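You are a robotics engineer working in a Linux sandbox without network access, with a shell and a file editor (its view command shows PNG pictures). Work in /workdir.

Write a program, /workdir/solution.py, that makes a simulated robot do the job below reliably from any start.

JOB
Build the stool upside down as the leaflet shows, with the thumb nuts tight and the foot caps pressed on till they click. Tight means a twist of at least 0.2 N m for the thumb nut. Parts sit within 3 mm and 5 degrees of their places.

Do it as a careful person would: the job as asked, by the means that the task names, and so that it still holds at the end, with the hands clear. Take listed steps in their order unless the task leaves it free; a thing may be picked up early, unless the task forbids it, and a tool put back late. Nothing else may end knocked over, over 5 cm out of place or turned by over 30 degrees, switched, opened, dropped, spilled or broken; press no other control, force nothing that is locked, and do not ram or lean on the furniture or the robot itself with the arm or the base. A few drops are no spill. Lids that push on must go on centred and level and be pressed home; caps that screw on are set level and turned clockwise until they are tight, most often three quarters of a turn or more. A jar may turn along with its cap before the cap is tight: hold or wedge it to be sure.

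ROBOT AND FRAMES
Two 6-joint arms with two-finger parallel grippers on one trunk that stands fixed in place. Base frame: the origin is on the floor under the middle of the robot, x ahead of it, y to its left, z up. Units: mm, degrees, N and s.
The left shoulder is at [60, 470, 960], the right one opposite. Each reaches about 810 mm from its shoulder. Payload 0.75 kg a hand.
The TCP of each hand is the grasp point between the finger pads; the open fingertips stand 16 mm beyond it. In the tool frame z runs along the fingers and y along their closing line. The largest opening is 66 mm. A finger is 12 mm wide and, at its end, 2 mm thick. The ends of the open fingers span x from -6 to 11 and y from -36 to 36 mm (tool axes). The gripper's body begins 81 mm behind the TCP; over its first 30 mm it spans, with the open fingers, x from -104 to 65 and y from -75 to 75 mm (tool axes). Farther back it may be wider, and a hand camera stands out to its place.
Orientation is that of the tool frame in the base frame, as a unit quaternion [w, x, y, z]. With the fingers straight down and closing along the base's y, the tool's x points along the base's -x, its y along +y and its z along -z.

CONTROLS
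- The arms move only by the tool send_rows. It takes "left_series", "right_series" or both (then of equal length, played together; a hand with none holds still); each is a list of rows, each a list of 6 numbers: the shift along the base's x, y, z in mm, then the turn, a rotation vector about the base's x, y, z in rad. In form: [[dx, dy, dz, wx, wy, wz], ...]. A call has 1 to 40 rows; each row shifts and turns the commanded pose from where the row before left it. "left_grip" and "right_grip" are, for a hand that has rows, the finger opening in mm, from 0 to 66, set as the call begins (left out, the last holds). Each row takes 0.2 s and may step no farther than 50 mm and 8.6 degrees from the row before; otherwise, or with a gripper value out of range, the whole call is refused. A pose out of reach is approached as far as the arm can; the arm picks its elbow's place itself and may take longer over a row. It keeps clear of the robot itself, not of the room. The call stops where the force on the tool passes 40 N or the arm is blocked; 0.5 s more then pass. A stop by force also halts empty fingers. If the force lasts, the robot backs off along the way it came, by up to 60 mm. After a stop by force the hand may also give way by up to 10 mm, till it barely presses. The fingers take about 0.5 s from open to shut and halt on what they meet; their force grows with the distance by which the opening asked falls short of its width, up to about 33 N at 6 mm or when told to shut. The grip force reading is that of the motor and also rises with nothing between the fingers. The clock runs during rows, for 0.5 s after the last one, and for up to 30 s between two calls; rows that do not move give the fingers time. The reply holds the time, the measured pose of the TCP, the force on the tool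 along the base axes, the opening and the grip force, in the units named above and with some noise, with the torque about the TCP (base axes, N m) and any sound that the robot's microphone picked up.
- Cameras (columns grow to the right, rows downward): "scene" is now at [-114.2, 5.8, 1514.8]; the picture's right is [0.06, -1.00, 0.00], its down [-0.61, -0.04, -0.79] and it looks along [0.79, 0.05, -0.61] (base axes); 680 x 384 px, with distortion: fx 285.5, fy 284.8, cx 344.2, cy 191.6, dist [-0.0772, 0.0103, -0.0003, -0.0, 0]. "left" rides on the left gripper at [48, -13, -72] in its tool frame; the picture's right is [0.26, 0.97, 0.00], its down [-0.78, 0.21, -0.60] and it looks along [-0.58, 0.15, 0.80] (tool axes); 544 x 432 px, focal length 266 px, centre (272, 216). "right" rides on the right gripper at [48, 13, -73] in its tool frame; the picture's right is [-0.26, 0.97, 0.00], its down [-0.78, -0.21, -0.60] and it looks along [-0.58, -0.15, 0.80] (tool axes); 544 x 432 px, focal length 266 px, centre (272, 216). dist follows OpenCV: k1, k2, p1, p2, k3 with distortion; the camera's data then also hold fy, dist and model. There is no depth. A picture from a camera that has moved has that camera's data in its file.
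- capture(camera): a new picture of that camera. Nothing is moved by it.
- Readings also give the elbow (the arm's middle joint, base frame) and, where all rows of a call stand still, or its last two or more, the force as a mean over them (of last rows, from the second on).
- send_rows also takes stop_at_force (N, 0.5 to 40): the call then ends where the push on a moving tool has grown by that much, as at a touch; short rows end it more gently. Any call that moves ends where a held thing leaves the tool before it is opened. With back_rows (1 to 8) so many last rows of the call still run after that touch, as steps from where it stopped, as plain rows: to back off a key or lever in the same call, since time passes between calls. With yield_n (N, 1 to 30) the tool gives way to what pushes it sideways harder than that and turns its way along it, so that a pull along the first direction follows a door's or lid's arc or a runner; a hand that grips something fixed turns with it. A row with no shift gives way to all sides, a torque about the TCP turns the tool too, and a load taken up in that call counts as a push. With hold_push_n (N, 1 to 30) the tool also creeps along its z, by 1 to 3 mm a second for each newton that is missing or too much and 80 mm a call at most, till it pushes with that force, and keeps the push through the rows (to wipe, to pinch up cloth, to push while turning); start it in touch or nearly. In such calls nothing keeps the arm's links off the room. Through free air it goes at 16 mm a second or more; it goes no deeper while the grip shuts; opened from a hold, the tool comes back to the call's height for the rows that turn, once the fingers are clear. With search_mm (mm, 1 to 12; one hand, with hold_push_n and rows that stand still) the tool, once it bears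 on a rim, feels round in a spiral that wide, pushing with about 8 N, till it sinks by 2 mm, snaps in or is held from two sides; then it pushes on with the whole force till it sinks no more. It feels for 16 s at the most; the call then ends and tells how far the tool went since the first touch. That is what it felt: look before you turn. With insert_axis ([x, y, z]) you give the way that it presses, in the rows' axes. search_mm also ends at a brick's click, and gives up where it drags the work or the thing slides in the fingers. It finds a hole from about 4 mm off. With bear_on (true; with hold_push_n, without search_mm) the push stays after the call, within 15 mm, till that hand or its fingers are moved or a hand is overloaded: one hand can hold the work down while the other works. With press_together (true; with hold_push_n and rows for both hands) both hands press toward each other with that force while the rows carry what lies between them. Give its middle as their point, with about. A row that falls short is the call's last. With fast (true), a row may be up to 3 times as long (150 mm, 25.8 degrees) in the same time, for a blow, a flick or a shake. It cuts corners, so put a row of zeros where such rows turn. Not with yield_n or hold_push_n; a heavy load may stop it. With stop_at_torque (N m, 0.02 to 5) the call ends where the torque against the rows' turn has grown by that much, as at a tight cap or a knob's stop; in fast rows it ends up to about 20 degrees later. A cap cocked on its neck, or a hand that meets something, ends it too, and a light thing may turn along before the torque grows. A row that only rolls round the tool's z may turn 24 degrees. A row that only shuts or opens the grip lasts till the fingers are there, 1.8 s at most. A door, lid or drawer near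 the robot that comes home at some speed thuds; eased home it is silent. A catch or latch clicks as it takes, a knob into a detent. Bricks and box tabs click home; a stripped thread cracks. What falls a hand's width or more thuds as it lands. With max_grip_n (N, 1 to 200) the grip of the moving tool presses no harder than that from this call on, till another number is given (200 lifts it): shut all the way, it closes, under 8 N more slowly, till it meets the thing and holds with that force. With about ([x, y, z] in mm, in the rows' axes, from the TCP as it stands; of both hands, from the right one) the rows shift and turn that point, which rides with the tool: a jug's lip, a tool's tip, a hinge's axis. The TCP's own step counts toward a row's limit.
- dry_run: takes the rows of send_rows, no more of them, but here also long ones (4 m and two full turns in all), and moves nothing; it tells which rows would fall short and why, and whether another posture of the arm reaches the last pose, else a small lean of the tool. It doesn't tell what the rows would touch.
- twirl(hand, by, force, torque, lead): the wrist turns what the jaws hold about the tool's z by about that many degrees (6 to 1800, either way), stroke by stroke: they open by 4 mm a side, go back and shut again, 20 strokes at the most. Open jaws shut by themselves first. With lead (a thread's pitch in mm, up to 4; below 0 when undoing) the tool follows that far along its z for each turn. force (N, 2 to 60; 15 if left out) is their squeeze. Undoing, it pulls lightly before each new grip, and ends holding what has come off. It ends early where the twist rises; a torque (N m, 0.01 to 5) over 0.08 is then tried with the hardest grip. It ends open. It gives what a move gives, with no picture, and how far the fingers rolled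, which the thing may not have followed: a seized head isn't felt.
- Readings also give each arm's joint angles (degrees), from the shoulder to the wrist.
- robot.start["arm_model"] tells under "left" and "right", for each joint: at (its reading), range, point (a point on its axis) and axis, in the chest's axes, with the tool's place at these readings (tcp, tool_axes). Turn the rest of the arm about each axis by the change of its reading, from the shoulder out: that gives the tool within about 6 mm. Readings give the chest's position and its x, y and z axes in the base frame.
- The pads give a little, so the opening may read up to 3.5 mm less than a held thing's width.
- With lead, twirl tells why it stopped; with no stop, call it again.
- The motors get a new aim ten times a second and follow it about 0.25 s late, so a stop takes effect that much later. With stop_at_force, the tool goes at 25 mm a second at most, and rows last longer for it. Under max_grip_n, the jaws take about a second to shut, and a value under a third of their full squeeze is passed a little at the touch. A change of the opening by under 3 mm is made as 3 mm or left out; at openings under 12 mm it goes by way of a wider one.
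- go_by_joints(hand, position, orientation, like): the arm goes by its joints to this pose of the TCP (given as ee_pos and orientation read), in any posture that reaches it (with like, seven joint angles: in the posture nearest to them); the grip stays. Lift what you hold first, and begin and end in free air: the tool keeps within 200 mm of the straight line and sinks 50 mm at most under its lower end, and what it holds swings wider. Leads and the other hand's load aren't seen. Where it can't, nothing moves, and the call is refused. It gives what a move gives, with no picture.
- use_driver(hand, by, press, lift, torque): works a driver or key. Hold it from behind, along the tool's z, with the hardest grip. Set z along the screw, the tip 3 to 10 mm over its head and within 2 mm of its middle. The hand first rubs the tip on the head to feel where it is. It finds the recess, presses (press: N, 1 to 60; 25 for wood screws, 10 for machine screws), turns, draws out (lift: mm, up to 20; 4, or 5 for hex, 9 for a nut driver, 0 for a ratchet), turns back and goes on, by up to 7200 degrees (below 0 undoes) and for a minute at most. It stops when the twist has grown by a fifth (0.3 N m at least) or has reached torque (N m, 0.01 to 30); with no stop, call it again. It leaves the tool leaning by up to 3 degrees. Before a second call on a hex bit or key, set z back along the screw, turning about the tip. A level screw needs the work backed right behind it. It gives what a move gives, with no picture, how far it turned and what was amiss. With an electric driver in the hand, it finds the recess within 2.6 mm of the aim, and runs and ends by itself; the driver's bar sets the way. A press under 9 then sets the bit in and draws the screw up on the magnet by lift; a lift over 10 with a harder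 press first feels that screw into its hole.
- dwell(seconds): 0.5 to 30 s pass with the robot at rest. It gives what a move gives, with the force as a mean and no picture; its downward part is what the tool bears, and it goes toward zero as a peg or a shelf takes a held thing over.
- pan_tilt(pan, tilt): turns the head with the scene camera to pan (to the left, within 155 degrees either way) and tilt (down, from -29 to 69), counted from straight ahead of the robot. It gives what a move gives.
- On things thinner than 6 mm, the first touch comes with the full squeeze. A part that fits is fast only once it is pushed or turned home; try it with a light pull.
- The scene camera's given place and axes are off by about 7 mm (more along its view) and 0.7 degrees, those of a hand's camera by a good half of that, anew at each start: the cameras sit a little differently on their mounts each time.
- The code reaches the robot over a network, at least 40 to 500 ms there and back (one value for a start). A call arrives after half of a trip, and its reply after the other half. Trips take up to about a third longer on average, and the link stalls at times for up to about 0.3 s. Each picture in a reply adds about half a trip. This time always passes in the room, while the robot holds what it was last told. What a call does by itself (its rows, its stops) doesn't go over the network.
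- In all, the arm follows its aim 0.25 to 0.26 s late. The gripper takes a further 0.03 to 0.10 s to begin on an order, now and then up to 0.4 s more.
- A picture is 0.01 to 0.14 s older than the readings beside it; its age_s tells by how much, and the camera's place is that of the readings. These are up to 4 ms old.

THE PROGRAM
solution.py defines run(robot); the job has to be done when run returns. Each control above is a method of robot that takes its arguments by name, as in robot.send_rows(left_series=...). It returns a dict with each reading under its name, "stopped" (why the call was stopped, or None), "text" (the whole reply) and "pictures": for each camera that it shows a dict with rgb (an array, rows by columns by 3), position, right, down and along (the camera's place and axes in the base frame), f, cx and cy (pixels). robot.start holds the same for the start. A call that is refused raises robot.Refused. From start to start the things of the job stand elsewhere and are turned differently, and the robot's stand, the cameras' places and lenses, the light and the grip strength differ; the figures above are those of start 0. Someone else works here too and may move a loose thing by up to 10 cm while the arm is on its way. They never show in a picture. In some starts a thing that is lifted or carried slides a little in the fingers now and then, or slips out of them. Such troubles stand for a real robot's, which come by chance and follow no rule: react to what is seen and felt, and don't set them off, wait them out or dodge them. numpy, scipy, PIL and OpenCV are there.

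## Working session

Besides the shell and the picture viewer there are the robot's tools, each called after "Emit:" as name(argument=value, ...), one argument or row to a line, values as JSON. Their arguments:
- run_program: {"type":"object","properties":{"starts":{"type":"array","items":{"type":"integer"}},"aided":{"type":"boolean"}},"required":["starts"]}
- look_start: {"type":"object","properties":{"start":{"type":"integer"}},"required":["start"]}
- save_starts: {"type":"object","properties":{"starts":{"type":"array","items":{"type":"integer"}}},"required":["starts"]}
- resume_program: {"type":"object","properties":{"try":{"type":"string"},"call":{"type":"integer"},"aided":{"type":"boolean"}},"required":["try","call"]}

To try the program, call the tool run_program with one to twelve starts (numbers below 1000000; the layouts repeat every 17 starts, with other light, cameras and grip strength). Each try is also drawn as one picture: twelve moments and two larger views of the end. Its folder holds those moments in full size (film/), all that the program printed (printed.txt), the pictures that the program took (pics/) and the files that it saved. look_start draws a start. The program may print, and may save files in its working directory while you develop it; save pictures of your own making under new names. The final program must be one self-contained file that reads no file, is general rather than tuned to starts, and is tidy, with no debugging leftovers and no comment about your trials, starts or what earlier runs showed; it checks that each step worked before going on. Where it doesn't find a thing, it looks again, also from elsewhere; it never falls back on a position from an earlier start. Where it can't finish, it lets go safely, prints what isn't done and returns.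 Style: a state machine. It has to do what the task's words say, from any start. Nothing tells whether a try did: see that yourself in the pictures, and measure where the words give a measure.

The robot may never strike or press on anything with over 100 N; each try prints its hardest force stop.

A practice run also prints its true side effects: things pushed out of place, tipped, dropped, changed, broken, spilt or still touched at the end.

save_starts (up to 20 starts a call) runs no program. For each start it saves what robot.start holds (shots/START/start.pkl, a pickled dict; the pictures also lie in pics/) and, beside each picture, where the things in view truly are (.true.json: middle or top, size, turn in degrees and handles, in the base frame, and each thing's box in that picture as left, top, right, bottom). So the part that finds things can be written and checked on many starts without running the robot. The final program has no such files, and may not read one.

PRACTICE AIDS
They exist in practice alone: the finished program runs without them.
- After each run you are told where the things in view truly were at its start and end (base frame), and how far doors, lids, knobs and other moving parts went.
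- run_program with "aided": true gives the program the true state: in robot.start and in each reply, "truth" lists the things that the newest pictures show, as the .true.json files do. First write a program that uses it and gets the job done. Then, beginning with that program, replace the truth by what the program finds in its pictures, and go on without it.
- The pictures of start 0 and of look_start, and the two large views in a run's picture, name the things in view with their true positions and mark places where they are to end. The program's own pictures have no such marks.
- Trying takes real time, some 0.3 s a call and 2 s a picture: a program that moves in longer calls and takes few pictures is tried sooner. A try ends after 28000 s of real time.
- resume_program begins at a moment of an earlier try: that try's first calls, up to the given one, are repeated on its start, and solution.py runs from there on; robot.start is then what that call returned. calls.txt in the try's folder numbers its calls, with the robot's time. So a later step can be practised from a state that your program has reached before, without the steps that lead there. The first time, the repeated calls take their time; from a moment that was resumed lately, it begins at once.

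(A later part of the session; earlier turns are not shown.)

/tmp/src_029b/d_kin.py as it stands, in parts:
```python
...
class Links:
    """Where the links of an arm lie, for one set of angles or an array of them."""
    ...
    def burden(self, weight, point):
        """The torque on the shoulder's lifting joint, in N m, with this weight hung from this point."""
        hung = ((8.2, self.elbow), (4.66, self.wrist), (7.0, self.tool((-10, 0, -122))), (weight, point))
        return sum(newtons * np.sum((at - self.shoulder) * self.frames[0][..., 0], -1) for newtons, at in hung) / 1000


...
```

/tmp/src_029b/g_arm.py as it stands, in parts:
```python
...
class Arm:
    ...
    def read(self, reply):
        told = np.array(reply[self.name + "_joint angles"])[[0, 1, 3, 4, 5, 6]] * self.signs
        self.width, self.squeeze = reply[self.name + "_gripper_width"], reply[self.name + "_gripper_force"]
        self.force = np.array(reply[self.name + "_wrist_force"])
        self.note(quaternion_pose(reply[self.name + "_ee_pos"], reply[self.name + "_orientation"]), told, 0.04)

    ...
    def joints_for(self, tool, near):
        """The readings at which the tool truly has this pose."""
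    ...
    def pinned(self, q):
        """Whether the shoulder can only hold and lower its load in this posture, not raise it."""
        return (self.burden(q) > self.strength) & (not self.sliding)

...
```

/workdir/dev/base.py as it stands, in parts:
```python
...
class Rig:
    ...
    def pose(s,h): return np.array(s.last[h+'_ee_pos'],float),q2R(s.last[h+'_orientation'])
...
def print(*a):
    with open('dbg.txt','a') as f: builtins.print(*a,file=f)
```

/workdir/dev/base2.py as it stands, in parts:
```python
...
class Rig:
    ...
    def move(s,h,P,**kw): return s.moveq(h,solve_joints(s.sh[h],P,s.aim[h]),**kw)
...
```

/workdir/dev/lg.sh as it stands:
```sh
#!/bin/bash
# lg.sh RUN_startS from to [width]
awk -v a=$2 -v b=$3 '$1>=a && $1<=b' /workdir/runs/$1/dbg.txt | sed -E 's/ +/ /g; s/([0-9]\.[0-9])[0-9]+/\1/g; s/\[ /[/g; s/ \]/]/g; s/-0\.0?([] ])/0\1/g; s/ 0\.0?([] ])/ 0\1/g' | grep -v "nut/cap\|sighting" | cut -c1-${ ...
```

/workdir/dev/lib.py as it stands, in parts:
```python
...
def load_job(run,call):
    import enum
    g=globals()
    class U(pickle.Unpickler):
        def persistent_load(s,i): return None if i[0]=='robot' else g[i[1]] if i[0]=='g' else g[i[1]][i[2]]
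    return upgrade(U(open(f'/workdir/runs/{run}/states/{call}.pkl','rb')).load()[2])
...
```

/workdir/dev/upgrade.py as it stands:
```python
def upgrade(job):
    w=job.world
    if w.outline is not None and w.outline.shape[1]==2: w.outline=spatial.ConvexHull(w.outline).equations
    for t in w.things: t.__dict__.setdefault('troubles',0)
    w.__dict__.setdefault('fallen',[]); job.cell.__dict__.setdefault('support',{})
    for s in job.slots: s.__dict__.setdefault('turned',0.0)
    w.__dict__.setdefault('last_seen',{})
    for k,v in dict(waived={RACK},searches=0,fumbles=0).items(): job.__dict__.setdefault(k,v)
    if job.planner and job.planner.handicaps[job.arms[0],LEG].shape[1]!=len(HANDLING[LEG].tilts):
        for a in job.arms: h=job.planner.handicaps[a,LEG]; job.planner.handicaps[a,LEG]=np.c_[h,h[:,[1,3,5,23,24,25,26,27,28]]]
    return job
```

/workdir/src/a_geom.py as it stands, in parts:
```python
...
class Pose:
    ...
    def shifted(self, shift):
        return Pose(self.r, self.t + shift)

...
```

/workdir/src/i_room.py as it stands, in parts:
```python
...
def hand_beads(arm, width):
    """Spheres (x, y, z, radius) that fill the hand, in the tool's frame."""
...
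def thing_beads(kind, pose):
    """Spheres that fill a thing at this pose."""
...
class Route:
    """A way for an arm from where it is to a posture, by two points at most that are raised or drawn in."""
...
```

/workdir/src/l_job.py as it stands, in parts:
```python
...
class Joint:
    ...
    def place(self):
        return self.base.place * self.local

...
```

```bash
cd /workdir; cat src/k_plan.py
```

```text
# ---------------------------------------------------------------- choosing grasps and moves

class Handling:
    """How a kind of thing is gripped: at what height and width, how many ways round, and how far the hand may lean.
    A leg has low grasps too, by which it is slid."""

    def __init__(self, height, width, opening, turns, most_tilt, ease, entry=0.0, weight=0.0, centre=(0, 0, 0), standoff=45.0,
                 offsets=(0,), low=None, watched=(), play=(7, 2), most_slip=6.5):
        self.height, self.width, self.opening, self.ease, self.entry, self.standoff = height, width, opening, ease, entry, standoff
        self.weight, self.centre, self.play, self.most_slip = weight, centre, play, most_slip
        self.watched = np.reshape(watched, (-1, 3))
        self.yaws = np.arange(turns) * (360 // turns)
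        styles = grid(range(-most_tilt, most_tilt + 1, 5), offsets, [height])
        if low:
            styles = np.vstack([styles, grid((-65, -55, -45, 45, 50, 55, 60, 65, 70), offsets, [low])])
        self.tilts, self.offsets, self.low = styles[:, 0], styles[:, 1], styles[:, 2] < height
        leaning = Pose(about(1, self.tilts) @ DOWN, styles[:, 1:] @ (X, Z)) * Pose(None, -GRIP)
        self.grasps = Pose(about(2, self.yaws)[:, None]) * leaning


HANDLING = {
    SEAT: Handling(0, 5.3, 24, 24, 40, 20),
    LEG: Handling(130, 16, 45, 4, 70, 30, entry=20, weight=6.5, centre=(22, 22, 30), standoff=75, low=75, play=(54, 6), most_slip=20,
                  watched=[(0, 0, 8), (40, 0, 16), (0, 40, 16), (85, 0, 16), (0, 85, 16), PLATE_HOLE]),
    STRAP: Handling(3, 23.5, 40, 2, 50, 22, entry=17, weight=1.5, offsets=(-28, -14, 0, 14, 28), play=(4, 24), most_slip=20,
                    watched=[(-70, 0, 5), (70, 0, 5)]),
    WASHER: Handling(1, 18.6, 32, 24, 50, 18, entry=12),
    NUT: Handling(11, 25.1, 38, 24, 45, 18, entry=10),
    CAP: Handling(15, 21.3, 36, 4, 50, 22, entry=18)}
RELAY_COST, PINNED_COST, WORST_COST, WORK_REACH = 4.0, 2.0, 90.0, 642.0


class Move:
    """One arm takes a thing with this grasp and leaves it at the goal, through the air or sliding it over the table."""

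    def __init__(self, cost, arm, thing, grasp, goal, turn=0):
        self.cost, self.arm, self.thing, self.grasp, self.goal, self.turn = cost, arm, thing, grasp, goal, turn
        self.slot, self.slides, self.tips = None, False, False


class Ratings:
    """For each grasp at a place: its cost, the hand's roll, the shoulder's angle and the least angle to which it can lift from there."""

    def __init__(self, cost, roll, angle, least):
        self.cost, self.roll, self.angle, self.least = cost, roll, angle, least

    def then(self, later, kind, slides=False):
        """The cost of each way to take a thing here and leave it at the later place."""
        yaws = HANDLING[kind].yaws
        barred = np.where((yaws - yaws[:, None]) % (kind.period or 1), np.inf, 0)
        least, lifted = self.least[..., :, None, :], ~np.asarray(slides)[..., None, None, None]
        costs = self.cost[..., :, None, :] + later.cost[..., None, :, :] + barred[..., None] + PINNED_COST * (lifted & (least > -np.inf))
        rolls = self.roll[..., :, None, :], later.roll[..., None, :, :]
        if kind is LEG:
            costs = costs + (rolls[0] * rolls[1] < 0) * beyond(HANDLING[LEG].tilts, 25, 8)
            costs = costs + np.where(lifted, 50 * HANDLING[LEG].low, 6 * ~HANDLING[LEG].low)
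        unwinds = abs(rolls[1] - rolls[0]) > 150
        return np.where(np.where(lifted, later.angle[..., None, :, :] < least, unwinds), np.inf, costs)


def cheapest(options):
    return min(options, key=lambda option: option.cost)


def least_cost(ratings):
    """The cost of the best grasp of either arm."""
    return np.min([rating.cost.min((-2, -1)) for rating in ratings.values()], 0)


def footprint(kind, margin):
    """Points that cover the ground under a thing, and a margin round it."""
    low, high = kind.corners.min(0) - margin, kind.corners.max(0) + margin
    return grid(*(np.linspace(low[k], high[k], int((high - low)[k] / 10) + 2) for k in (0, 1)), [4])


def after_sliding(spots, costs):
    """The cost at each spot if the leg is first slid on from there, over free spots, to a better one."""
    pairs = spatial.cKDTree(np.c_[spots(LEG.middle)[:, :2], 55 * spots.r[:, :2, 0]]).query_pairs(43, output_type="ndarray")
    costs = costs + RELAY_COST + 2
    for _, (here, there) in itertools.product(range(12), (pairs.T, pairs.T[::-1])):
        np.minimum.at(costs, here, costs[there] + 1.2)
    return costs


class Planner:
    """Rates grasps by posture and room, and puts moves together from them."""

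    def __init__(self, world, arms, start):
        self.world, self.arms, self.shunned = world, arms, []
        self.handicaps = {(arm, kind): self._handicap(arm, kind, start["pictures"][arm.name]) for arm in arms for kind in HANDLING}

    @staticmethod
    def _handicap(arm, kind, data):
        """The cost of each grasp wherever the thing is: how near the hand comes to it, and how little the camera sees of it."""
        handling = HANDLING[kind]
        cost = 0.15 * (handling.offsets / 14) ** 2 + beyond(-handling.tilts, 10, 45) + np.zeros((len(handling.yaws), 1))
        if kind is LEG:
            beads = hand_beads(arm, handling.opening)
            cost += Room([(kind, Pose())]).crowding(handling.grasps(beads[:, :3]), beads[:, 3])
        if len(handling.watched):
            picture = Picture(data)
            arm.mask_fingers(picture, handling.width)
            cost += 2.5 * (1 - picture.shows(picture.project(arm.place(handling.grasps.inv(handling.watched)))).mean(-1))
        return cost

    def ratings(self, arm, kind, place, room=None, flat=False):
        """The cost of each grasp on a thing at this place, or at each of these places."""
        handling = HANDLING[kind]
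        tools = Pose(place.r[..., None, None, :, :], place.t[..., None, None, :]) * handling.grasps
        lean = 180 - tools.lean
        cost = self.handicaps[arm, kind] + (lean / handling.ease) ** 2 + (flat and kind is WASHER) * beyond(lean, 15, 5)
        cost = cost + self._shunning(tools)
        rise = 4 + (kind is WASHER) * 5 * np.sin(np.radians(lean))[..., None]
        poses = tools.shifted(rise * Z), tools.shifted((handling.entry + 28) * Z), tools * Pose(None, -handling.standoff * Z)
        q = np.stack([solve_joints(arm.shoulder, pose) for pose in poses]) - arm.errors[OFFSETS] * (0, 0, 0, 1, 1, 1)
        cost = cost + (awkwardness(q) if room is None else room.rate(arm, q, hand_beads(arm, handling.opening))).max(0)
        pinned = Links(arm.shoulder, q[0]).burden(handling.weight, place(handling.centre)[..., None, None, :]) > arm.strength - 0.15
        return Ratings(cost + 0.5 * pinned, q[0, ..., 5], q[:2, ..., 1].min(0), np.where(pinned, q[0, ..., 1] + 1.5, -np.inf))

    def _shunning(self, tools):
        """The cost of poses like those in which something went wrong."""
        return 2.5 * sum((np.linalg.norm(tools.t - tool.t, axis=-1) < 15) * (np.linalg.norm(tools.r - tool.r, axis=(-2, -1)) < 0.5)
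                         for tool in self.shunned)

    def _move(self, arm, thing, goal, first, second, slides=False):
        handling, costs = HANDLING[thing.kind], first.then(second, thing.kind, slides)
        i, j, style = np.unravel_index(np.argmin(costs), costs.shape)
        cost = min(costs[i, j, style], 1e3) + np.linalg.norm(goal.t - thing.place.t) / 400
        turned = handling.yaws[j] - handling.yaws[i]
        move = Move(cost, arm, thing, handling.grasps[i, style], goal * Pose(about(2, turned)), turned)
        move.slides = slides
        return move

    def _both(self, thing, place, flat=False):
        room = Room.of(self.world, thing)
        return {arm: self.ratings(arm, thing.kind, place, room, flat) for arm in self.arms}

    def _takes(self, thing, skew=0):
        return self._both(thing, thing.place * Pose(about(2, skew)), self.world.lies_flat(thing))

    def next_move(self, things, slots):
        """Shares the things out among the slots and returns the move to make first: into a slot, or to a spot on the way."""
        seat, takes = self.world.seat.place, [self._takes(thing) for thing in things]
        goals = [seat * slot.pose for slot in slots]
        leaves = [[self._both(thing, goal) for goal in goals] for thing in things]
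        direct, apart = {}, np.zeros((len(things), len(slots)))
        for (i, thing), (j, goal) in itertools.product(enumerate(things), enumerate(goals)):
            direct[i, j] = cheapest(self._move(arm, thing, goal, takes[i][arm], leaves[i][j][arm]) for arm in self.arms)
            direct[i, j].slot = slots[j]
            apart[i, j] = min(least_cost(takes[i]) + least_cost(leaves[i][j]), 40) + RELAY_COST
        ways = np.linalg.norm([[goal.t - thing.place.t for goal in goals] for thing in things], axis=2)
        costs = np.minimum(np.reshape([move.cost for move in direct.values()], apart.shape), apart + ways / 100)
        costs += (ways / 170) ** 2 * (things[0].kind is LEG)
        moves = []
        for i, j in sorted(zip(*optimize.linear_sum_assignment(costs)), key=lambda pair: costs[pair] - goals[pair[1]].t[0] / 100):
            dbg("  direct", things[i].kind.name, things[i].place.t, "->", goals[j].t, direct[i, j].arm.name, "%.1f" % direct[i, j].cost, "apart %.1f" % apart[i, j])  #DBG
            moves.append(direct[i, j])
            if direct[i, j].cost > apart[i, j] + 2:
                moves.append(self.to_spot(things[i], leaves[i][j]))
            if cheapest(moves).cost < WORST_COST / 2:
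                break
        return cheapest(moves)

    def _spots(self, thing, keep_out=None):
        """Free places on the table and the seat, with the thing turned in several ways."""
        world, kind, room = self.world, thing.kind, Room.of(self.world, thing)
        points = grid(range(250, 790, 30), range(-660, 661, 30), [world.table.place.t[2]])
        points = points[~world.over_seat(points) & (world.inside_table(points) > 25 + kind.radius)]
        if keep_out is not None:
            points = points[[not keep_out(p, kind.radius + 10) for p in points]]
        elif kind is not LEG:
            marks = [mark for mark in range(-120, 121, 20) if abs(mark) + kind.radius < SEAT_HALF]
            points = np.vstack([points, world.seat.place(grid(marks, marks, [SEAT_TOP]))])
        yaws = world.seat.place.yaw + np.arange(0, kind.period or 1, 30)
        spots = Pose(np.tile(about(2, yaws), (len(points), 1, 1)), np.repeat(points, len(yaws), 0)) * Pose(None, -kind.middle * (1, 1, 0))
        return spots[room.gaps(spots(footprint(kind, 11))).min(1) > 3.5]

    def _slideways(self, leg, spots):
        """Whether the leg can be slid straight to each of these spots without touching anything."""
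        room, place, points = Room.of(self.world, leg), leg.place, footprint(LEG, 0)
        room.floor, turns = -np.inf, wrap(spots.yaw - place.yaw)
        free = (np.linalg.norm(spots.t - place.t, axis=1) < 230) & (abs(turns) < 50) & (leg.bearer is self.world.table)
        want = min(room.gaps(place(points)).min() - 1, 11)
        for share in np.linspace(0.1, 0.9, 9):
            way = Pose(about(2, place.yaw + share * turns[free]), place.t + share * (spots.t[free] - place.t))
            free[free] = room.gaps(way(points)).min(1, initial=100) > want
        return free

    def to_spot(self, thing, leaves=None, keep_out=None):
        """The move to the free spot from which the thing is best taken on."""
        kind, spots = thing.kind, self._spots(thing, keep_out)
        skew = min((0, -16, 16), key=lambda angle: least_cost(self._takes(thing, angle)) + abs(angle)) if kind is LEG else 0
        takes, slides = self._takes(thing, skew), self._slideways(thing, spots) if kind is LEG else np.zeros(len(spots.t), bool)

        def onward(there):
            if leaves is None:
                return least_cost(there)
            return np.min([there[arm].then(leaves[arm], kind).min((-3, -2, -1)) for arm in self.arms], 0)

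        there = {arm: self.ratings(arm, kind, spots, None, True) for arm in self.arms}
        roundabout = least_cost(there) + (least_cost(leaves) if leaves else 0) + 6 * RELAY_COST
        if kind is LEG:
            roundabout = np.minimum(roundabout, after_sliding(spots, onward(there)))
        rough = np.min([takes[arm].then(there[arm], kind, slides).min((-3, -2, -1)) for arm in self.arms], 0)
        rough += np.minimum(onward(there), roundabout) + np.linalg.norm(spots.t - thing.place.t, axis=1) / 400 + 1e3 * (~slides & bool(skew))
        best = Move(np.inf, None, thing, None, None)
        for k in np.argsort(rough)[:40]:
            if rough[k] + RELAY_COST + 0.5 > best.cost:
                break
            there = self._both(thing, spots[k], True)
            move = cheapest(self._move(arm, thing, spots[k], takes[arm], there[arm], slides[k]) for arm in self.arms)
            move.cost += min(onward(there), roundabout[k] + 2) + RELAY_COST
            move.grasp, move.goal = Pose(about(2, skew)) * move.grasp, move.goal * Pose(about(2, -skew))
            best = cheapest([best, move])
        return best

    def righting(self, thing):
        """The move that stands a tipped part up on a free spot, or else lays it on its side so that the next move can."""
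        kind, handling, place, room = thing.kind, HANDLING[thing.kind], thing.place, Room.of(self.world, thing)
        axis, height = place.r[:, 2], min(handling.height, 11)
        across = min(place.r.T[:2], key=lambda side: abs(side[2])) if kind.period else np.cross(Z, axis)
        start = Pose.flat(*place((0, 0, height)) - handling.height * Z, heading(across) - 90)
        tools = start * handling.grasps
        held = axis @ tools.r
        ends = np.einsum("bxy,iay->iabx", handling.grasps.r[0], held)
        leans = np.degrees(np.arccos(np.clip(ends[..., 2], -1, 1)))
        standing, lying = beyond(leans, 5, 20 if kind is WASHER else 7), beyond(abs(leans - 90), 5, 7) + 16
        spots, options = self._spots(thing).shifted((height - handling.height) * Z), []
        detours = np.linalg.norm(spots.t - place.t, axis=1) / 150 + beyond(-self.world.inside_table(spots.t), -120, 50)
        for arm in self.arms:
            takes = (self.ratings(arm, kind, start, room).cost + (held[..., 1] / 0.1) ** 2)[..., None]
            rough = self.ratings(arm, kind, spots).cost
            costs = detours + rough.min((-2, -1))
            for k in np.argsort(costs + (rough + (takes + np.minimum(standing, lying)).min((0, 1))).min((-2, -1)))[:15]:
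                leaves = self.ratings(arm, kind, spots[k], room).cost
                steep = leaves[:, abs(handling.tilts) == 35]
                onward = np.minimum(steep, np.roll(steep[:, ::-1], len(steep) // 2, 0))[:, (ends[..., 0] > 0).astype(int)]
                total = takes + np.minimum(standing, lying + onward) + leaves[:, None, None]
                j, i, a, b = np.unravel_index(np.argmin(total), total.shape)
                grasp = place.inv * tools[i, a]
                goal = spots[k] * handling.grasps[j, b] * grasp.inv
                goal = goal.shifted((self.world.level(spots.t[k]) - goal(kind.hull)[:, 2].min()) * Z)
                options.append(Move(min(costs[k] + total.min(), 1e3), arm, thing, grasp, goal))
        move = cheapest(options)
        move.tips = True
        return move

    def raising(self, leg):
        """The move that takes a toppled leg across its post and lifts it till it hangs upright; the post swings in the fingers."""
        place, options = leg.place, []
        yaws, tilts, rolls, heights = grid((-90, 90), range(-45, 46, 5), (-15, 0, 15), (105, 130, 150)).T
        r = about(2, heading(np.cross(place.r[:, 2], Z)) + yaws) @ about(0, rolls) @ about(1, tilts) @ DOWN
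        hanging = place.levelled(70 * Z)
        hanging = hanging.shifted((self.world.table.place.t[2] + STUD_TOP + 15 - hanging.t[2]) * Z)
        takes, ends = (Pose(r, pose(heights[:, None] * Z)) * Pose(None, -GRIP) for pose in (place, hanging))
        for arm in self.arms:
            poses = takes.shifted(4 * Z), takes * Pose(None, -HANDLING[LEG].standoff * Z), ends
            q = np.stack([solve_joints(arm.shoulder, pose) for pose in poses]) - arm.errors[OFFSETS] * (0, 0, 0, 1, 1, 1)
            costs = Room.of(self.world).rate(arm, q, hand_beads(arm, HANDLING[LEG].opening)).max(0) + self._shunning(takes)
            costs += (tilts / 30) ** 2 + (rolls / 8) ** 2 + ((heights - 130) / 25) ** 2
            options.append(Move(min(costs.min(), 1e3), arm, leg, place.inv * takes[np.argmin(costs)], hanging))
        move = cheapest(options)
        move.tips = True
        return move

    def put_away(self, arm):
        """The move that leaves what the arm holds on a free spot, if possible right below, and upright if it nearly is."""
        world, thing, room = self.world, arm.held, Room.of(self.world)
        spots, (x, y, _) = self._spots(thing), thing.place.t
        below = Pose.flat(x, y, world.table.place.t[2] + world.ground(thing.kind, thing.place.t), thing.place.yaw)
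        if not thing.kind.period:
            spots = spots * Pose(about(2, below.yaw - world.seat.place.yaw))
        if room.gaps(below(footprint(thing.kind, 0))).min() > 3.5 and world.inside_table(below(thing.kind.middle)) > thing.kind.radius:
            spots = Pose(np.vstack([spots.r, [below.r]]), np.vstack([spots.t, below.t]))
        tips = thing.kind.small and thing.place.lean > 30
        stance = Pose(below.r.T @ thing.place.r) if tips else Pose()
        goals = spots * stance.shifted(-stance(thing.kind.hull)[:, 2].min() * Z)
        q = solve_joints(arm.shoulder, goals.shifted(7 * Z) * thing.pose.inv)
        costs = room.rate(arm, q, hand_beads(arm, HANDLING[thing.kind].opening))
        costs += np.minimum(self.ratings(arm, thing.kind, spots, None, True).cost.min((-2, -1)), 20) / 2
        costs += np.linalg.norm(spots.t - below.t, axis=1) ** 0.5 + abs(wrap(spots.yaw - below.yaw)) / 30
        costs += 100 * (arm.pinned(arm.q) & (q[:, 1] < arm.q[1] + arm.errors[OFFSETS][1] - 1))
        move = Move(costs.min(), arm, thing, thing.pose.inv, goals[np.argmin(costs)])
        move.tips = tips
        return move

    def shun(self, move, at_start):
        """Makes the grasp of a move that went wrong dearer, where the thing was taken or where it was to go."""
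        if move and move.grasp and (at_start or move.goal):
            self.shunned.append((move.thing.place if at_start else move.goal) * move.grasp)

    def reach(self, shifts):
        """How far the worst stud, or post with a margin for the leg's weight, is from its nearer shoulder after each of these shifts."""
        points = self.world.seat.place(np.vstack([STUDS, STUDS * POST_AT / STUD_AT])) + np.asarray(shifts)[..., None, :]
        ways = np.min([np.linalg.norm((points - arm.shoulder)[..., :2], axis=-1) for arm in self.arms], 0)
        return np.max(ways + np.repeat((0, 10), 4), -1)

    def swept_gap(self, points, shifts):
        """How near the seat's rim comes to these points along each of these shifts."""
        ways = np.linspace(0.2, 1, 5)[:, None, None] * np.asarray(shifts)[..., None, None, :]
        return np.min(abs(self.world.seat.place.inv(points - ways)[..., :2]).max(-1), (-2, -1)) - SEAT_HALF

    def seat_shift(self):
        """The shift that brings the whole stool within reach, and the things that stand in its way."""
        world, shifts = self.world, grid(range(-200, 1, 10), range(-120, 121, 10), [0])
        front = world.seat.place(grid((-150, 150), (-150, 150), [0])) + shifts[:, None]
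        overhang = -world.inside_table(front).min(1)
        cost = np.linalg.norm(shifts, axis=1) / 40 + beyond(self.reach(shifts), WORK_REACH - 10, 5)
        cost += beyond(overhang, 10, 20) + beyond(-front[..., 0].min(1), -255, 10)
        in_the_way = {}
        for thing in world.things:
            if thing.bearer is world.table and thing is not world.seat:
                beads = thing_beads(thing.kind, thing.place)
                beads = beads[beads[:, 2] - beads[:, 3] < world.table.place.t[2] + SEAT_TOP + 5]
                gap = self.swept_gap(beads[:, :3], shifts) - beads[:, 3].max()
                want = min(16, self.swept_gap(beads[:, :3], np.zeros(3)) - beads[:, 3].max() - 2)
                if thing.kind in (LEG, NUT, CAP):
                    in_the_way[thing] = gap < want
                    cost += 1.5 * (gap < want)
                else:
                    cost += beyond(-gap, -want, 3)
        best = np.argmin(cost)
        return shifts[best], [thing for thing, hit in in_the_way.items() if hit[best]]

    def pinch(self, point):
        """The arm and the grasp with which the fingertips best reach this point, all in the seat's frame."""
        seat, options = self.world.seat, []
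        for arm in self.arms:
            costs = self.ratings(arm, SEAT, seat.place * Pose(None, point), Room.of(self.world)).cost
            grasp = Pose(None, point) * HANDLING[SEAT].grasps[np.unravel_index(np.argmin(costs), costs.shape)]
            options.append(Move(costs.min(), arm, seat, grasp, None))
        return cheapest(options)

    def strokes(self, nut):
        """The arm, the tool's pose in mid stroke and the stroke's angle with which the nut is best turned."""
        tilts, bearings = np.vstack([(0, 0), grid((5, 10, 14, 18, 21), range(0, 360, 20))]).T
        leans = about(2, bearings) @ about(1, tilts) @ about(2, -bearings) @ DOWN
        rolled = Pose(leans[:, None] @ about(2, np.arange(0, 360, 10)), nut.place((0, 0, 11))) * Pose(None, -GRIP * Z)
        room, best = Room.of(self.world, nut), (np.inf, None, None, 0)
        for arm in self.arms:
            beads = hand_beads(arm, HANDLING[NUT].opening)
            low, high, back = (room.rate(arm, solve_joints(arm.shoulder, pose) - arm.errors[OFFSETS] * (0, 0, 0, 1, 1, 1), beads)
                               for pose in (rolled.shifted(-5 * Z), rolled, rolled * Pose(None, -45 * Z)))
            for count in (5, 7, 9, 11, 13):
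                angle = 10 * (count - 1)
                costs = np.maximum(ndimage.maximum_filter1d(np.minimum(np.maximum(low, high), 1e3), count, 1, mode="wrap"), back)
                costs += (tilts[:, None] / 14) ** 2 + (rolled.r[..., 2, 1] / 0.08) ** 2 + 250 / angle
                index = np.unravel_index(np.argmin(costs), costs.shape)
                best = min(best, (costs[index], arm, rolled[index], angle), key=lambda option: option[0])
        dbg("  strokes", "%.1f" % best[0], best[1].name, "tilt %.0f" % (180 - best[2].lean), best[3])  #DBG
        return best[1:]

    def view(self, point, shunned=(), distance=170, aslant=False, sought=None):
        """An arm and a pose of its tool from which its camera sees this point, away from the places that are shunned."""
        yaws, tilts, ranges = grid(range(0, 360, 30), range(-45, 46, 15), (170, 200, 240, 320, 380)).T
        ahead = ranges[:, None] * np.array((-0.42, 0, 0.91) if aslant else (-0.24, 0, 0.97)) + (48, 0, -72)
        tools = Pose(about(2, yaws) @ about(1, tilts) @ DOWN, point) * Pose(None, -ahead)
        eyes, room = tools((48, 0, -72)), Room.of(self.world)
        sight_lines = point + unit(eyes - point)[:, None] * np.arange(30, 260, 8)[:, None]
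        steepness = unit(eyes - point)[:, 2]
        cost = abs(ranges - distance) / (35 if aslant else 100) + 6 * (Room.of(self.world, sought).gaps(sight_lines).min(1) < 5)
        cost += ((steepness - 0.72) / 0.12) ** 2 if aslant else beyond(-steepness, -0.9, 0.15)
        cost += sum(np.minimum(beyond(-np.linalg.norm(eyes - eye, axis=1), -200 if aslant else -130, 60 if aslant else 20), 6) for eye in shunned)
        options = []
        for arm in self.arms:
            costs = cost + room.rate(arm, solve_joints(arm.shoulder, tools), hand_beads(arm, 66) + (0, 0, 0, 12)) + 1.5 * arm.parked
            options.append(Move(costs.min(), arm, None, None, tools[np.argmin(costs)]))
        return cheapest(options)
```

```bash
cd /workdir; grep -n "Upset" src/[a-k]_*.py | cut -c1-170; cat src/i_room.py | sed -n 1,162p
```

```text
src/a_geom.py:15:class Upset(Exception):
src/g_arm.py:94:                raise Upset("out of reach")
src/j_cell.py:54:            raise Upset(stopped)
src/j_cell.py:60:            raise Upset("out of reach")
src/j_cell.py:68:            raise Upset("the arm was held up")
src/j_cell.py:77:            raise Upset("out of reach")
src/j_cell.py:123:            raise Upset("no free way")


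# ---------------------------------------------------------------- keeping clear

ROBOT = Kind("robot", 0, [(-400, 190, -700, 700, 0, 835), (-60, 135, 400, 540, 835, 1020), (-60, 135, -540, -400, 835, 1020)])
FALLEN_LEG = Kind("fallen leg", 0, (-110, 110, -110, 110, -60, 165))
BODY_BEADS = [*((0, y, -97, 19) for y in np.linspace(-58, 58, 7)), (-80, 0, -118, 31), (-42, 0, -120, 26), (35, 0, -103, 22),
              (0, 0, -135, 38), (0, 0, -170, 36), (0, 0, -200, 38)]
FOREARM_SHARES, FOREARM_RADIUS = np.linspace(0.12, 0.85, 7), 30.0
DETOURS = grid((0, 60, 130, 220), (-90, 0, 90), (0, 40, 90, 150, 220))


def hand_beads(arm, width):
    """Spheres (x, y, z, radius) that fill the hand, in the tool's frame."""
    beads = [*BODY_BEADS, (48, -13 * arm.side, -83, 17)]
    for depth, side in itertools.product((1.3, 4.5, 9, 15, 22, 31, 42, 55, 70), (1, -1)):
        radius = 1.15 + 0.17 * depth
        for x in np.linspace(-1.9 - 0.363 * depth + radius, 8.2 + 0.2 * depth - radius, 3):
            beads.append((x, side * (width / 2 + 0.1 * depth + radius), 16.3 - depth, radius))
    return np.array(beads)


def thing_beads(kind, pose):
    """Spheres that fill a thing at this pose."""
    beads = []
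    for box in kind.boxes:
        radius = np.ptp(box, axis=1).min() / 2
        axes = [np.linspace(low + radius, high - radius, math.ceil((high - low - 2 * radius) / 20) + 1) for low, high in box]
        beads += [(*point, radius) for point in pose(grid(*axes))]
    return np.array(beads)


def past_ends(q, margin):
    """Whether a joint is nearer to the end of its range than this."""
    return ~np.all((q > JOINT_LOW + margin) & (q < JOINT_HIGH - margin), -1)


def awkwardness(q):
    """The cost of a posture: stretched out, with the wrist straight, or near a joint's end."""
    cost = beyond(-q[..., 2], -50, 12) + beyond(-q[..., 2], -28, 1.5) + beyond(-q[..., 4], -35, 7) + beyond(abs(q[..., 3]), 70, 30)
    cost += np.sum(beyond(q, JOINT_HIGH - 16, 4) + beyond(-q, -JOINT_LOW - 16, 4), -1)
    return np.where(np.isnan(cost), np.inf, cost)


class Room:
    """What stands in the way of an arm."""

    def __init__(self, solids, floor=-np.inf):
        self.solids, self.floor = solids, floor

    @staticmethod
    def of(world, without=None):
        standing = [(t.kind, t.place) for t in world.things if t is not without and not isinstance(t.bearer, Arm)]
        standing += [(FALLEN_LEG, t.place) for t in world.fallen if t.kind is LEG and t is not without]
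        return Room([(ROBOT, Pose()), *standing], world.table.place.t[2])

    def gaps(self, points):
        """How far each point is from the nearest thing, 100 mm at most."""
        flat = points.reshape(-1, 3)
        gaps = np.minimum(flat[:, 2] - self.floor, 100)
        for kind, place in self.solids:
            corners = place(kind.corners)
            near = np.arange(len(flat))
            for axis in (2, 1, 0):
                values = flat[near, axis]
                near = near[(values > corners[:, axis].min() - 70) & (values < corners[:, axis].max() + 70)]
            local = place.inv(flat[near])[:, None]
            out = np.maximum(kind.boxes[..., 0] - local, local - kind.boxes[..., 1])
            gaps[near] = np.minimum(gaps[near], np.min(np.linalg.norm(np.maximum(out, 0), axis=2) + np.minimum(out.max(2), 0), 1))
        return gaps.reshape(points.shape[:-1])

    def crowding(self, points, radii):
        """The cost of spheres lying nearer to things than is safe; the larger ones need more room."""
        want = 1.2 + 0.45 * radii
        short = np.max(1 - (self.gaps(points) - radii) / want, -1)
        return beyond(short, 0, 0.35) + beyond(short, 0.85, 0.05)

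    def rate(self, arm, q, beads):
        """The cost of each posture, with the hand and the forearm among the things."""
        cost = awkwardness(q)
        fair = cost < 25
        cost[fair] += self.crowding(*arm_beads(arm, q[fair], beads))
        return cost


def arm_beads(arm, q, beads):
    """The centres and radii of the spheres of the hand and the forearm."""
    links = Links(arm.shoulder, q)
    forearm = links.wrist[..., None, :] + FOREARM_SHARES[:, None] * (links.elbow - links.wrist)[..., None, :]
    return np.concatenate([links.tool(beads[:, :3]), forearm], -2), np.r_[beads[:, 3], np.full(len(FOREARM_SHARES), FOREARM_RADIUS)]


class Route:
    """A way for an arm from where it is to a posture, by two points at most that are raised or drawn in."""

    def __init__(self, world, arm, goal, beads, upright=None):
        self.world, self.room, self.arm, self.beads, self.upright = world, Room.of(world), arm, beads, upright
        start, goal = arm.q + arm.errors[OFFSETS], goal + arm.errors[OFFSETS]
        lowest = start[1] if arm.pinned(start) else -np.inf
        highest = max(goal[1], lowest) if arm.pinned(goal) else np.inf
        outs, ins = self._detours(start, lowest, highest), self._detours(goal, lowest, highest)
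        leaving, arriving = self._cost(self._between(start, outs, 9)), self._cost(self._between(ins, goal, 9))
        tips = [Links(arm.shoulder, q).tool.t for q in (outs, ins)]
        least = leaving[:, None] + arriving + np.linalg.norm(tips[0][:, None] - tips[1], axis=2)
        best, corners = np.inf, (start, goal)
        for i, j in np.transpose(np.unravel_index(np.argsort(least, axis=None)[:400], least.shape)):
            if least[i, j] > 0.8 * best:
                break
            cost = leaving[i] + arriving[j] + self._cost(self._between(outs[i], ins[j], self._count(outs[i], ins[j], 3.0)))
            if cost < best:
                best, corners = cost, (start, outs[i], ins[j], goal)
        path = np.vstack([self._between(a, b, self._count(a, b, 1.0)) for a, b in zip(corners, corners[1:])])
        self.q = np.array(arm.within_strength(path - arm.errors[OFFSETS])) + arm.errors[OFFSETS]
        self.steps, self.gaps = self._measure(self.q)

    def _detours(self, q, lowest, highest):
        shoulder = self.arm.shoulder
        tool = Links(shoulder, q).tool
        shifts = DETOURS[1:] @ about(2, heading(shoulder - tool.t)).T
        found = solve_joints(shoulder, Pose(np.tile(tool.r, (len(shifts), 1, 1)), tool.t + shifts), q)
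        found = with_shoulder_at(shoulder, found, np.clip(found[:, 1], lowest, highest))
        found = found[awkwardness(found) < 12 + awkwardness(q)]
        return np.vstack([q, found[np.unique((found / 2).round(), axis=0, return_index=True)[1]]])

    @staticmethod
    def _count(a, b, degrees):
        return int(np.max(abs(b - a) * (1, 1, 1, 0.5, 0.5, 0.3)) / degrees) + 3

    def _between(self, a, b, count):
        """Postures from a to b, with the wrist turned so that what has to stay upright does."""
        q = a[..., None, :] + np.linspace(0, 1, count)[:, None] * (b - a)[..., None, :]
        if self.upright is None:
            return q
        links = Links(self.arm.shoulder, q)
        up = links.tool.r @ self.upright
        righting = unit(np.cross(up, Z)) * np.arccos(np.minimum(up[..., 2:], 1))
        r = turn(righting.reshape(-1, 3)).reshape(links.tool.r.shape) @ links.tool.r
        righted = solve_joints(self.arm.shoulder, Pose(r, links.wrist + HAND * r[..., 2]), q)
        return np.where(np.isnan(righted), q, righted)

    def _measure(self, q):
        points, radii = arm_beads(self.arm, q, self.beads)
        return np.linalg.norm(np.diff(points, axis=-3), axis=-1).max(-1), np.min(self.room.gaps(points) - radii, -1)

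    def _cost(self, q):
        steps, gaps = self._measure(q)
        readings = q - self.arm.errors[OFFSETS]
        danger = beyond(-gaps, -30, 10) + 8 * beyond(-gaps, -10, 3) + 0.2 * awkwardness(readings) + 100 * past_ends(readings, 6)
        if self.arm.held:
            load = Links(self.arm.shoulder, q).tool(self.arm.held.pose.t)
            danger += beyond(load[..., 2], TABLE_Z + 90, 70) + np.minimum(beyond(-self.world.inside_table(load), -80, 40), 6)
        beyond_strength = np.maximum(-np.diff(q[..., 1]), 0) * self.arm.pinned(q[..., 1:, :])
        return np.sum(steps * (1 + (danger[..., 1:] + danger[..., :-1]) / 2) + 2000 * beyond_strength, -1)

    def path(self, fastest):
        """The joint readings for each row: slow near things and at both ends."""
        way = np.r_[0, np.cumsum(self.steps)]
        speed = np.clip(10 + 0.9 * ndimage.minimum_filter1d(self.gaps, 9), 12, fastest)
        speed = np.minimum(speed, 5 + np.sqrt(22 * np.minimum(way, way[-1] - way)))
        times = np.r_[0, np.cumsum(2 * self.steps / (speed[1:] + speed[:-1]))]
        marks = np.linspace(0, times[-1], int(times[-1]) + 2)[1:]
        return list(np.transpose([np.interp(marks, times, angles) for angles in self.q.T]) - self.arm.errors[OFFSETS])
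```

```bash
cd /workdir; cat src/b_pic.py | sed -n 1,113p; bash dev/lg.sh 031_start6 160 173 190
```

```text
# ---------------------------------------------------------------- pictures

TABLE_CHROMA = np.array([-0.17, -0.10])


class Picture:
    """A pinhole picture, with the likelihood of each material at each pixel."""

    def __init__(self, data, cast=None):
        self.f = float(data["f"])
        self.centre = np.array([data["cx"], data["cy"]]) - 0.5
        axes = np.array([data["right"], data["down"], data["along"]], float).T
        self.given = Pose(Rotation.from_matrix(axes).as_matrix(), data["position"])
        self.pose = self.given
        rgb = np.asarray(data["rgb"])
        self.size = np.array(rgb.shape[1::-1])
        if data.get("dist") is not None:
            lens = np.array([[self.f, 0, self.centre[0]], [0, data.get("fy", self.f), self.centre[1]], [0, 0, 1]])
            ideal = lens.copy()
            ideal[1, 1] = self.f
            rgb = cv2.undistort(rgb, lens, np.asarray(data["dist"], float), None, ideal)
        self.rgb = rgb.astype(np.float32)
        self.smooth = cv2.GaussianBlur(self.rgb, (0, 0), 0.6)
        self.blocked, self.claimed = np.zeros((2,) + rgb.shape[:2], np.uint8)
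        self.blurred = {}
        self._sort_colours(cast)

    def _sort_colours(self, cast):
        soft = cv2.GaussianBlur(self.rgb, (0, 0), 0.9) + 4
        chroma = np.log(soft[..., [0, 2]] / soft[..., 1:2])
        self.grey = soft.mean(2)
        guess = TABLE_CHROMA + ((0.0, -0.09) if cast is None else cast)
        lit = (self.grey > 45) & (chroma[..., 0] < guess[0] + 0.09)
        greens = chroma[lit & (np.linalg.norm(chroma - guess, axis=2) < 0.17)]
        self.cast = guess - TABLE_CHROMA
        if len(greens) > 4000:
            guess = np.median(greens, 0)
            self.cast = np.median(greens[np.linalg.norm(greens - guess, axis=1) < 0.07], 0) - TABLE_CHROMA
        red, blue = np.moveaxis(chroma - self.cast.astype(np.float32), 2, 0)
        green = sigmoid((-red - 0.075) / 0.02)
        self.bluish = blue > 0.08
        wood = sigmoid((red - 0.10) / 0.025) * sigmoid((red + 0.52 * blue) / 0.018)
        gold = sigmoid((-blue - 0.17) / 0.03) * sigmoid((red + 0.03) / 0.025) * (1 - wood)
        neutral = np.clip(1 - green - wood - gold, 0, 1)
        self.level = float(np.percentile(self.grey[green > 0.5], 70)) if np.sum(green > 0.5) > 4000 else 110.0
        light = np.clip(np.log(4 * self.grey / self.level) / 1.5, 0, 1)
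        hued = np.maximum(green, (wood + gold) * sigmoid((self.grey - 24) / 2))
        self.paint = {"green": green, "wood": wood, "gold": gold, "steel": neutral * (0.3 + 0.7 * light),
                      "black": (1 - hued) * (1 - 0.5 * light ** 2), "dark": -np.log(self.grey) / 1.2}

    def shade(self, paint, blur):
        if (paint, blur) not in self.blurred:
            self.blurred[paint, blur] = cv2.GaussianBlur(self.paint[paint], (0, 0), blur)
        return self.blurred[paint, blur]

    def project(self, points, pose=None):
        seen = (pose or self.pose).inv(points)
        return seen[..., :2] / np.maximum(seen[..., 2:], 1e-3) * self.f + self.centre

    def rays(self, pixels):
        flat = (np.asarray(pixels, float) - self.centre) / self.f
        return np.concatenate([flat, np.ones_like(flat[..., :1])], -1) @ self.pose.r.T

    def on_level(self, pixels, z):
        rays = self.rays(pixels)
        return self.pose.t + rays * ((z - self.pose.t[2]) / np.minimum(rays[..., 2:], -1e-3))

    def shows(self, pixels, margin=3):
        inside = np.all((pixels > margin) & (pixels < self.size - 1 - margin), -1)
        return inside & (read_at(self.blocked, pixels) == 0)

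    def cover(self, mask, corners, margin=2):
        """Marks in the mask what a convex thing with these corners covers."""
        seen = self.pose.inv(corners)
        if np.sum(seen[:, 2] > 5) < 3:
            return
        seen[:, 2] = np.maximum(seen[:, 2], 5)
        hull = cv2.convexHull(np.clip(self.project(self.pose(seen)), -2e4, 2e4).round().astype(np.int32))
        cv2.fillConvexPoly(mask, hull, 1)
        cv2.polylines(mask, [hull], True, 1, 2 * margin + 1)

    def seek(self, pixels, normals, outline, paint, reach):
        """How far along each normal the edge lies, and how far that is to be trusted."""
        steps = np.arange(-reach - 4, reach + 4.01, 0.5)
        line = pixels[:, None] + steps[None, :, None] * normals[:, None]
        across = normals[:, None, ::-1] * (0.9, -0.9)
        colour = sum(read_at(self.smooth, line + k * across) for k in (-1, 0, 1)) / 3
        slope = np.linalg.norm(np.gradient(colour, 0.5, axis=1), axis=2)
        strength = slope / np.sqrt(colour.mean(2) + 20)
        inner = np.cumsum(read_at(self.paint[paint], line), 1)
        drop = np.zeros_like(inner)
        drop[:, 6:-6] = (2 * inner[:, 6:-6] - inner[:, :-12] - inner[:, 12:]) / 6
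        peak = (slope >= np.roll(slope, 1, 1)) & (slope > np.roll(slope, -1, 1)) & (abs(steps) <= reach)
        clear = strength / (strength + 0.8)
        merit = np.where(outline[:, None], np.clip(drop - 0.12, 0, 0.6) / 0.6 * np.sqrt(clear), 0.7 * clear * (strength > 0.3))
        merit = merit * peak * (1 - 0.5 * (steps / reach) ** 2)
        best = np.clip(merit.argmax(1), 2, len(steps) - 3)
        rows = np.arange(len(pixels))
        before, top, after = (slope[rows, best + k] for k in (-2, 0, 2))
        shift = steps[best] + np.clip(0.5 * (after - before) / np.maximum(2 * top - before - after, 1e-6), -0.5, 0.5)
        usable = self.shows(pixels + normals * shift[:, None])
        return shift, merit[rows, best] * usable


def read_at(image, pixels):
    flat = np.asarray(pixels, np.float32).reshape(-1, 2)
    count = len(flat)
    padded = np.zeros((count // 1024 + 1, 1024, 2), np.float32)
    padded.reshape(-1, 2)[:count] = flat
    values = cv2.remap(image, padded, None, cv2.INTER_LINEAR, borderMode=cv2.BORDER_REPLICATE)
    return values.reshape((-1,) + image.shape[2:])[:count].reshape(np.shape(pixels)[:-1] + image.shape[2:])
 160 312.6 look l [0 0 -0.2 0 0.0 0] seat 0.5 stra 0.9 cap 0.6 cap 0.6 leg 0.7
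 161 313.9 follow l 1 miss [0.0 0 0.2 -0.2 -0.2 0.1] F [0.7 -1.2 0.3]
 161 313.9 joints [-1.0 -1.0 0.9 -0.2 0 -0.1] got [-1.8 -0.4 -0.9 -0.1 0.2 -0.1]
 162 315.0 nudge [0.8 -0.6 1.8 -0.1 -0.2 0] by [3.0 -3.0 4.3] exp [0.6 -0.8 1.8 0.2 0.1 0] got [1.5 -2.3 2.6 0 0.0 0]
 163 316.0 nudge [-0.7 1.7 -0.7 -0.1 -0.2 0] by [-1.9 2.6 1.0] exp [-0.9 1.2 -1.0 0.2 0.1 0] got [-1.7 1.7 -1.7 0.2 0.2 0]
 164 317.0 nudge [1.0 0 0.9 -0.4 -0.4 0] by [4.4 -0.2 0.8] exp [1.0 -0.1 0.9 0 0 -0.3] got [1.7 0.1 0.9 0 0 -0.3]
 165 318.4 gripped leg 17.6 25.8 [0.4 0.4 0.9 0.5 0.6 -0.3]
 166 323.9 follow l 23 miss [0.0 0.5 -0.2 0.4 0.4 0.2] F [-1.5 1.1 -10.3]
 168 324.7 look l [0 0 0 0 0 0.] seat 0 cap 0.5 leg 0.6 | held 0.6 [12.7 2.9 3.5 -1.6 3.7 -9.8]
 168 324.7 === SET_DOWN cpu 34 03:13:08
 168 324.7 route l to [599.4 477.0 917.2] q [-2. 44. 49. 5. 87. -91.] length 564 least gap -4.2
 168 324.7 UPSET SET_DOWN Upset('no free way')
 168 324.7 === REGROUP cpu 35 03:13:09
 169 324.7 look l [0. 0 0 0 0 0.] seat 0 cap 0.5 leg 0.6 | held 0.6 [0.0 0 0 0 0 0]
 170 330.2 follow l 5 miss [0.0 0.6 -1. 0 0.5 0.3] F [-5.9 5.6 -9.7]
 170 330.2 === SET_DOWN cpu 36 03:13:15
 170 330.2 route l to [599.3 477.3 917.1] q [-2. 44. 49. 5. 87. -91.] length 520 least gap -7.3
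 170 330.2 UPSET SET_DOWN Upset('no free way')
 170 330.2 === REGROUP cpu 37 03:13:16
 171 330.2 look l [-0.1 0 0 0 0 0.0] seat 0 cap 0.7 leg 0.6 | held 0.6 [0.0 0 -0.1 0 0 0]
 171 330.2 === SET_DOWN cpu 38 03:13:18
 171 330.2 route l to [599.3 477.4 917.] q [-2. 44. 49. 5. 87. -90.] length 521 least gap -7.2
 171 330.2 UPSET SET_DOWN Upset('no free way')
 171 330.2 === REGROUP cpu 39 03:13:19
 172 330.2 look l [0 0 0.0 0 0. 0] seat 0 cap 0.6 leg 0.6 | held 0.6 [0.0 0 0 0 0 0]
 172 330.2 lower [0. 0 74.9 0 0. 0] pent [-0.9 0.3 -1.7] F [-5.9 5.6 -9.7]
 173 334.6 nudge [0. 0 -7. 0 0. 0] by [0.7 0.4 -6.] exp [0.0 0 -6.6 0 0.0 0] got [0.2 -0.9 -2.2 -0.2 0 0]
 173 334.6 lower [0.2 -0.9 72.7 -0.2 0 0] pent [-1.0 1.0 -4.7] F [-0.2 0 -7.4]
```

```bash
cd /workdir; cat dev/lib.py | head -40; ls runs/031_start6/states | sort -n | tr '\n' ' ' | cut -c1-600; cat > /tmp/q1.py <<'E'
exec(open('/workdir/dev/lib.py').read())
job=load_job('031_start6',168)
w=job.world
for t in w.things: print(t.kind.name,t.place.t.round(),round(t.place.lean),type(t.bearer).__name__)
print('fallen',[(t.kind.name,t.place.t.round()) for t in w.fallen])
arm=job.move.arm; print(arm.q.round(), arm.place.t.round(), arm.pinned(arm.q), arm.strength, arm.burden(arm.q))
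print(job.move.goal.t, job.move.cost)
thing=arm.held
goal=job.move.goal.shifted(28*Z)*job.move.grasp
beads=np.vstack([hand_beads(arm,arm.width),thing_beads(thing.kind,thing.pose)])
r=Route(w,arm,arm.joints_for(goal,None),beads,thing.pose.r[:,2] if thing.place.lean<15 else None)
for q,g in list(zip(r.q,r.gaps))[::8]:
    tl=Links(arm.shoulder,q).tool
    print(q.round(),tl.t.round(),tl(thing.pose.t).round(),round(g,1))
E
python3 /tmp/q1.py
```

```text
import glob,pickle,json,os,sys
for _f in sorted(glob.glob('/workdir/src/[a-x]_*.py')): exec(compile(open(_f).read(),_f,'exec'))
exec(open("/workdir/dev/models.py").read())
np.set_printoptions(precision=2,suppress=True,linewidth=200)
def q2R(q): return Rotation.from_quat([q[1],q[2],q[3],q[0]]).as_matrix()
def crude_block(p):
    m=(p.paint['finger']>0.5).astype('uint8'); m=cv2.morphologyEx(m,cv2.MORPH_OPEN,np.ones((5,5)))
    n,l,st,_=cv2.connectedComponentsWithStats(m)
    p.blocked=cv2.dilate(np.isin(l,[i for i in range(1,n) if st[i,4]>9000]).astype('uint8'),np.ones((9,9)))
def draw(p,items,k=2,cam=None):
    im=cv2.resize(p.rgb.astype('uint8'),None,fx=k,fy=k,interpolation=cv2.INTER_CUBIC)
    for e,pose in items:
        uv=p.project(pose(e.points),cam); r=e.misfit(p,pose,cam)
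        for u,rr in zip(uv,r):
            x,y=((u+.5)*k).astype(int)
            if 0<=x<im.shape[1] and 0<=y<im.shape[0]: im[y,x]=(0,255,255) if abs(rr)<.7 else (255,0,255)
    return im
def tile(ims,out,cols=2,rot=True):
    ims=[i[::-1,::-1] if rot else i for i in ims]
    h=max(i.shape[0] for i in ims);w=max(i.shape[1] for i in ims);rows=(len(ims)+cols-1)//cols
    W=np.zeros((h*rows,w*cols,3),'uint8')
    for j,i in enumerate(ims): W[j//cols*h:j//cols*h+i.shape[0],j%cols*w:j%cols*w+i.shape[1]]=i
    cv2.imwrite(out,W[...,::-1])
def load_views(run):
    L=pickle.load(open(run+'/log.pkl','rb')); V=[]; last=L[0][1]
    for tag,r in L:
        if 'left_ee_pos' in r: last=r; ltag=tag
        if tag=='cap':
            for c,d in r['pictures'].items():
                if c!='scene': V.append((c,d,last,ltag))
    return L,V
def cam_fit(p,bodies,scheds=((30,12),(20,6),(10,3),(5,1.5),(3,.7),(3,.5)),sig=np.r_[15,15,15,.08,.08,.08]):
    P0=p.pose
    for reach,sc in scheds:
        E=[(Edges(p,[q for q in m if reach<12 or q.paint!='steel'],ps,reach,[b for b in bodies if b[0] is not m or b[1] is not ps]),ps) for m,ps in bodies]
        base=p.pose; w=np.concatenate([e.weight for e,_ in E])**.5
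        def res(x):
            c=base.nudged(x); r=np.concatenate([e.misfit(p,ps,c) for e,ps in E])/sc
            return np.r_[w*np.sign(r)*np.sqrt(np.log1p(r*r)),c.minus(P0)/sig]
        p.pose=base.nudged(optimize.least_squares(res,np.zeros(6),x_scale=[1,1,1,.005,.005,.005],max_nfev=12).x)
0.pkl 23.pkl 33.pkl 36.pkl 40.pkl 50.pkl 61.pkl 69.pkl 79.pkl 88.pkl 91.pkl 95.pkl 104.pkl 115.pkl 118.pkl 122.pkl 130.pkl 139.pkl 142.pkl 146.pkl 154.pkl 168.pkl 170.pkl 171.pkl 185.pkl 193.pkl 205.pkl 209.pkl 224.pkl 227.pkl 231.pkl 240.pkl 249.pkl 252.pkl 256.pkl 328.pkl 342.pkl 346.pkl 354.pkl 364.pkl 367.pkl 371.pkl 379.pkl 393.pkl 401.pkl 430.pkl 
leaflet [625. 100. 741.] 0 Thing
seat [414.  31. 741.] 0 Thing
washer board [ 385. -297.  741.] 0 Thing
leg [642. 332. 741.] 0 Thing
leg [ 509. -308.  741.] 0 Thing
leg [ 730. -422.  741.] 0 Thing
strap [367. 302. 755.] 0 Thing
strap rest [366. 308. 741.] 0 Thing
strap rest [419. 307. 741.] 0 Thing
cap [325. 316. 741.] 0 Thing
cap [323. 224. 741.] 0 Thing
nut [ 294. -197.  741.] 0 Thing
cap [529. 286. 741.] 0 Thing
cap [340. 533. 741.] 0 Thing
nut [ 568. -285.  741.] 0 Thing
washer [ 383. -321.  759.] 0 Thing
washer [ 383. -221.  759.] 0 Thing
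washer [ 383. -271.  759.] 0 Thing
washer [ 383. -371.  759.] 0 Thing
nut [ 537. -453.  741.] 0 Thing
nut [ 380. -515.  741.] 0 Thing
strap [533. 404. 742.] 13 Thing
leg [435.  98. 791.] 4 Arm
fallen []
[ -45.   41.   52.    5.   90. -131.] [439. 113. 939.] True 10.3 11.697784819425527
[598.84 471.19 740.72] 20.68951108498536
[ -43.   40.   52.    4.   91. -128.] [455. 117. 940.] [454. 111. 791.] 9.7
[ -43.   40.   44.    4.   98. -128.] [454. 118. 978.] [453. 112. 830.] 47.2
[ -43.   40.   37.    4.  105. -127.] [ 449.  121. 1016.] [449. 116. 867.] 62.0
[ -39.   40.   33.    4.  109. -124.] [ 469.  151. 1035.] [468. 146. 886.] 62.0
[ -32.   40.   31.    5.  110. -116.] [ 508.  211. 1045.] [507. 205. 896.] 49.0
[ -24.   40.   29.    5.  112. -109.] [ 538.  275. 1054.] [537. 269. 906.] 11.4
[ -16.   40.   27.    5.  113. -102.] [ 558.  342. 1064.] [557. 336. 916.] -3.1
[-11.  41.  29.   5. 111. -98.] [ 574.  386. 1051.] [574. 380. 902.] 28.8
[ -8.  42.  37.   5. 101. -95.] [ 596.  416. 1002.] [595. 410. 853.] 59.1
[ -4.  43.  44.   5.  92. -92.] [608. 448. 951.] [607. 442. 802.] 49.7
```

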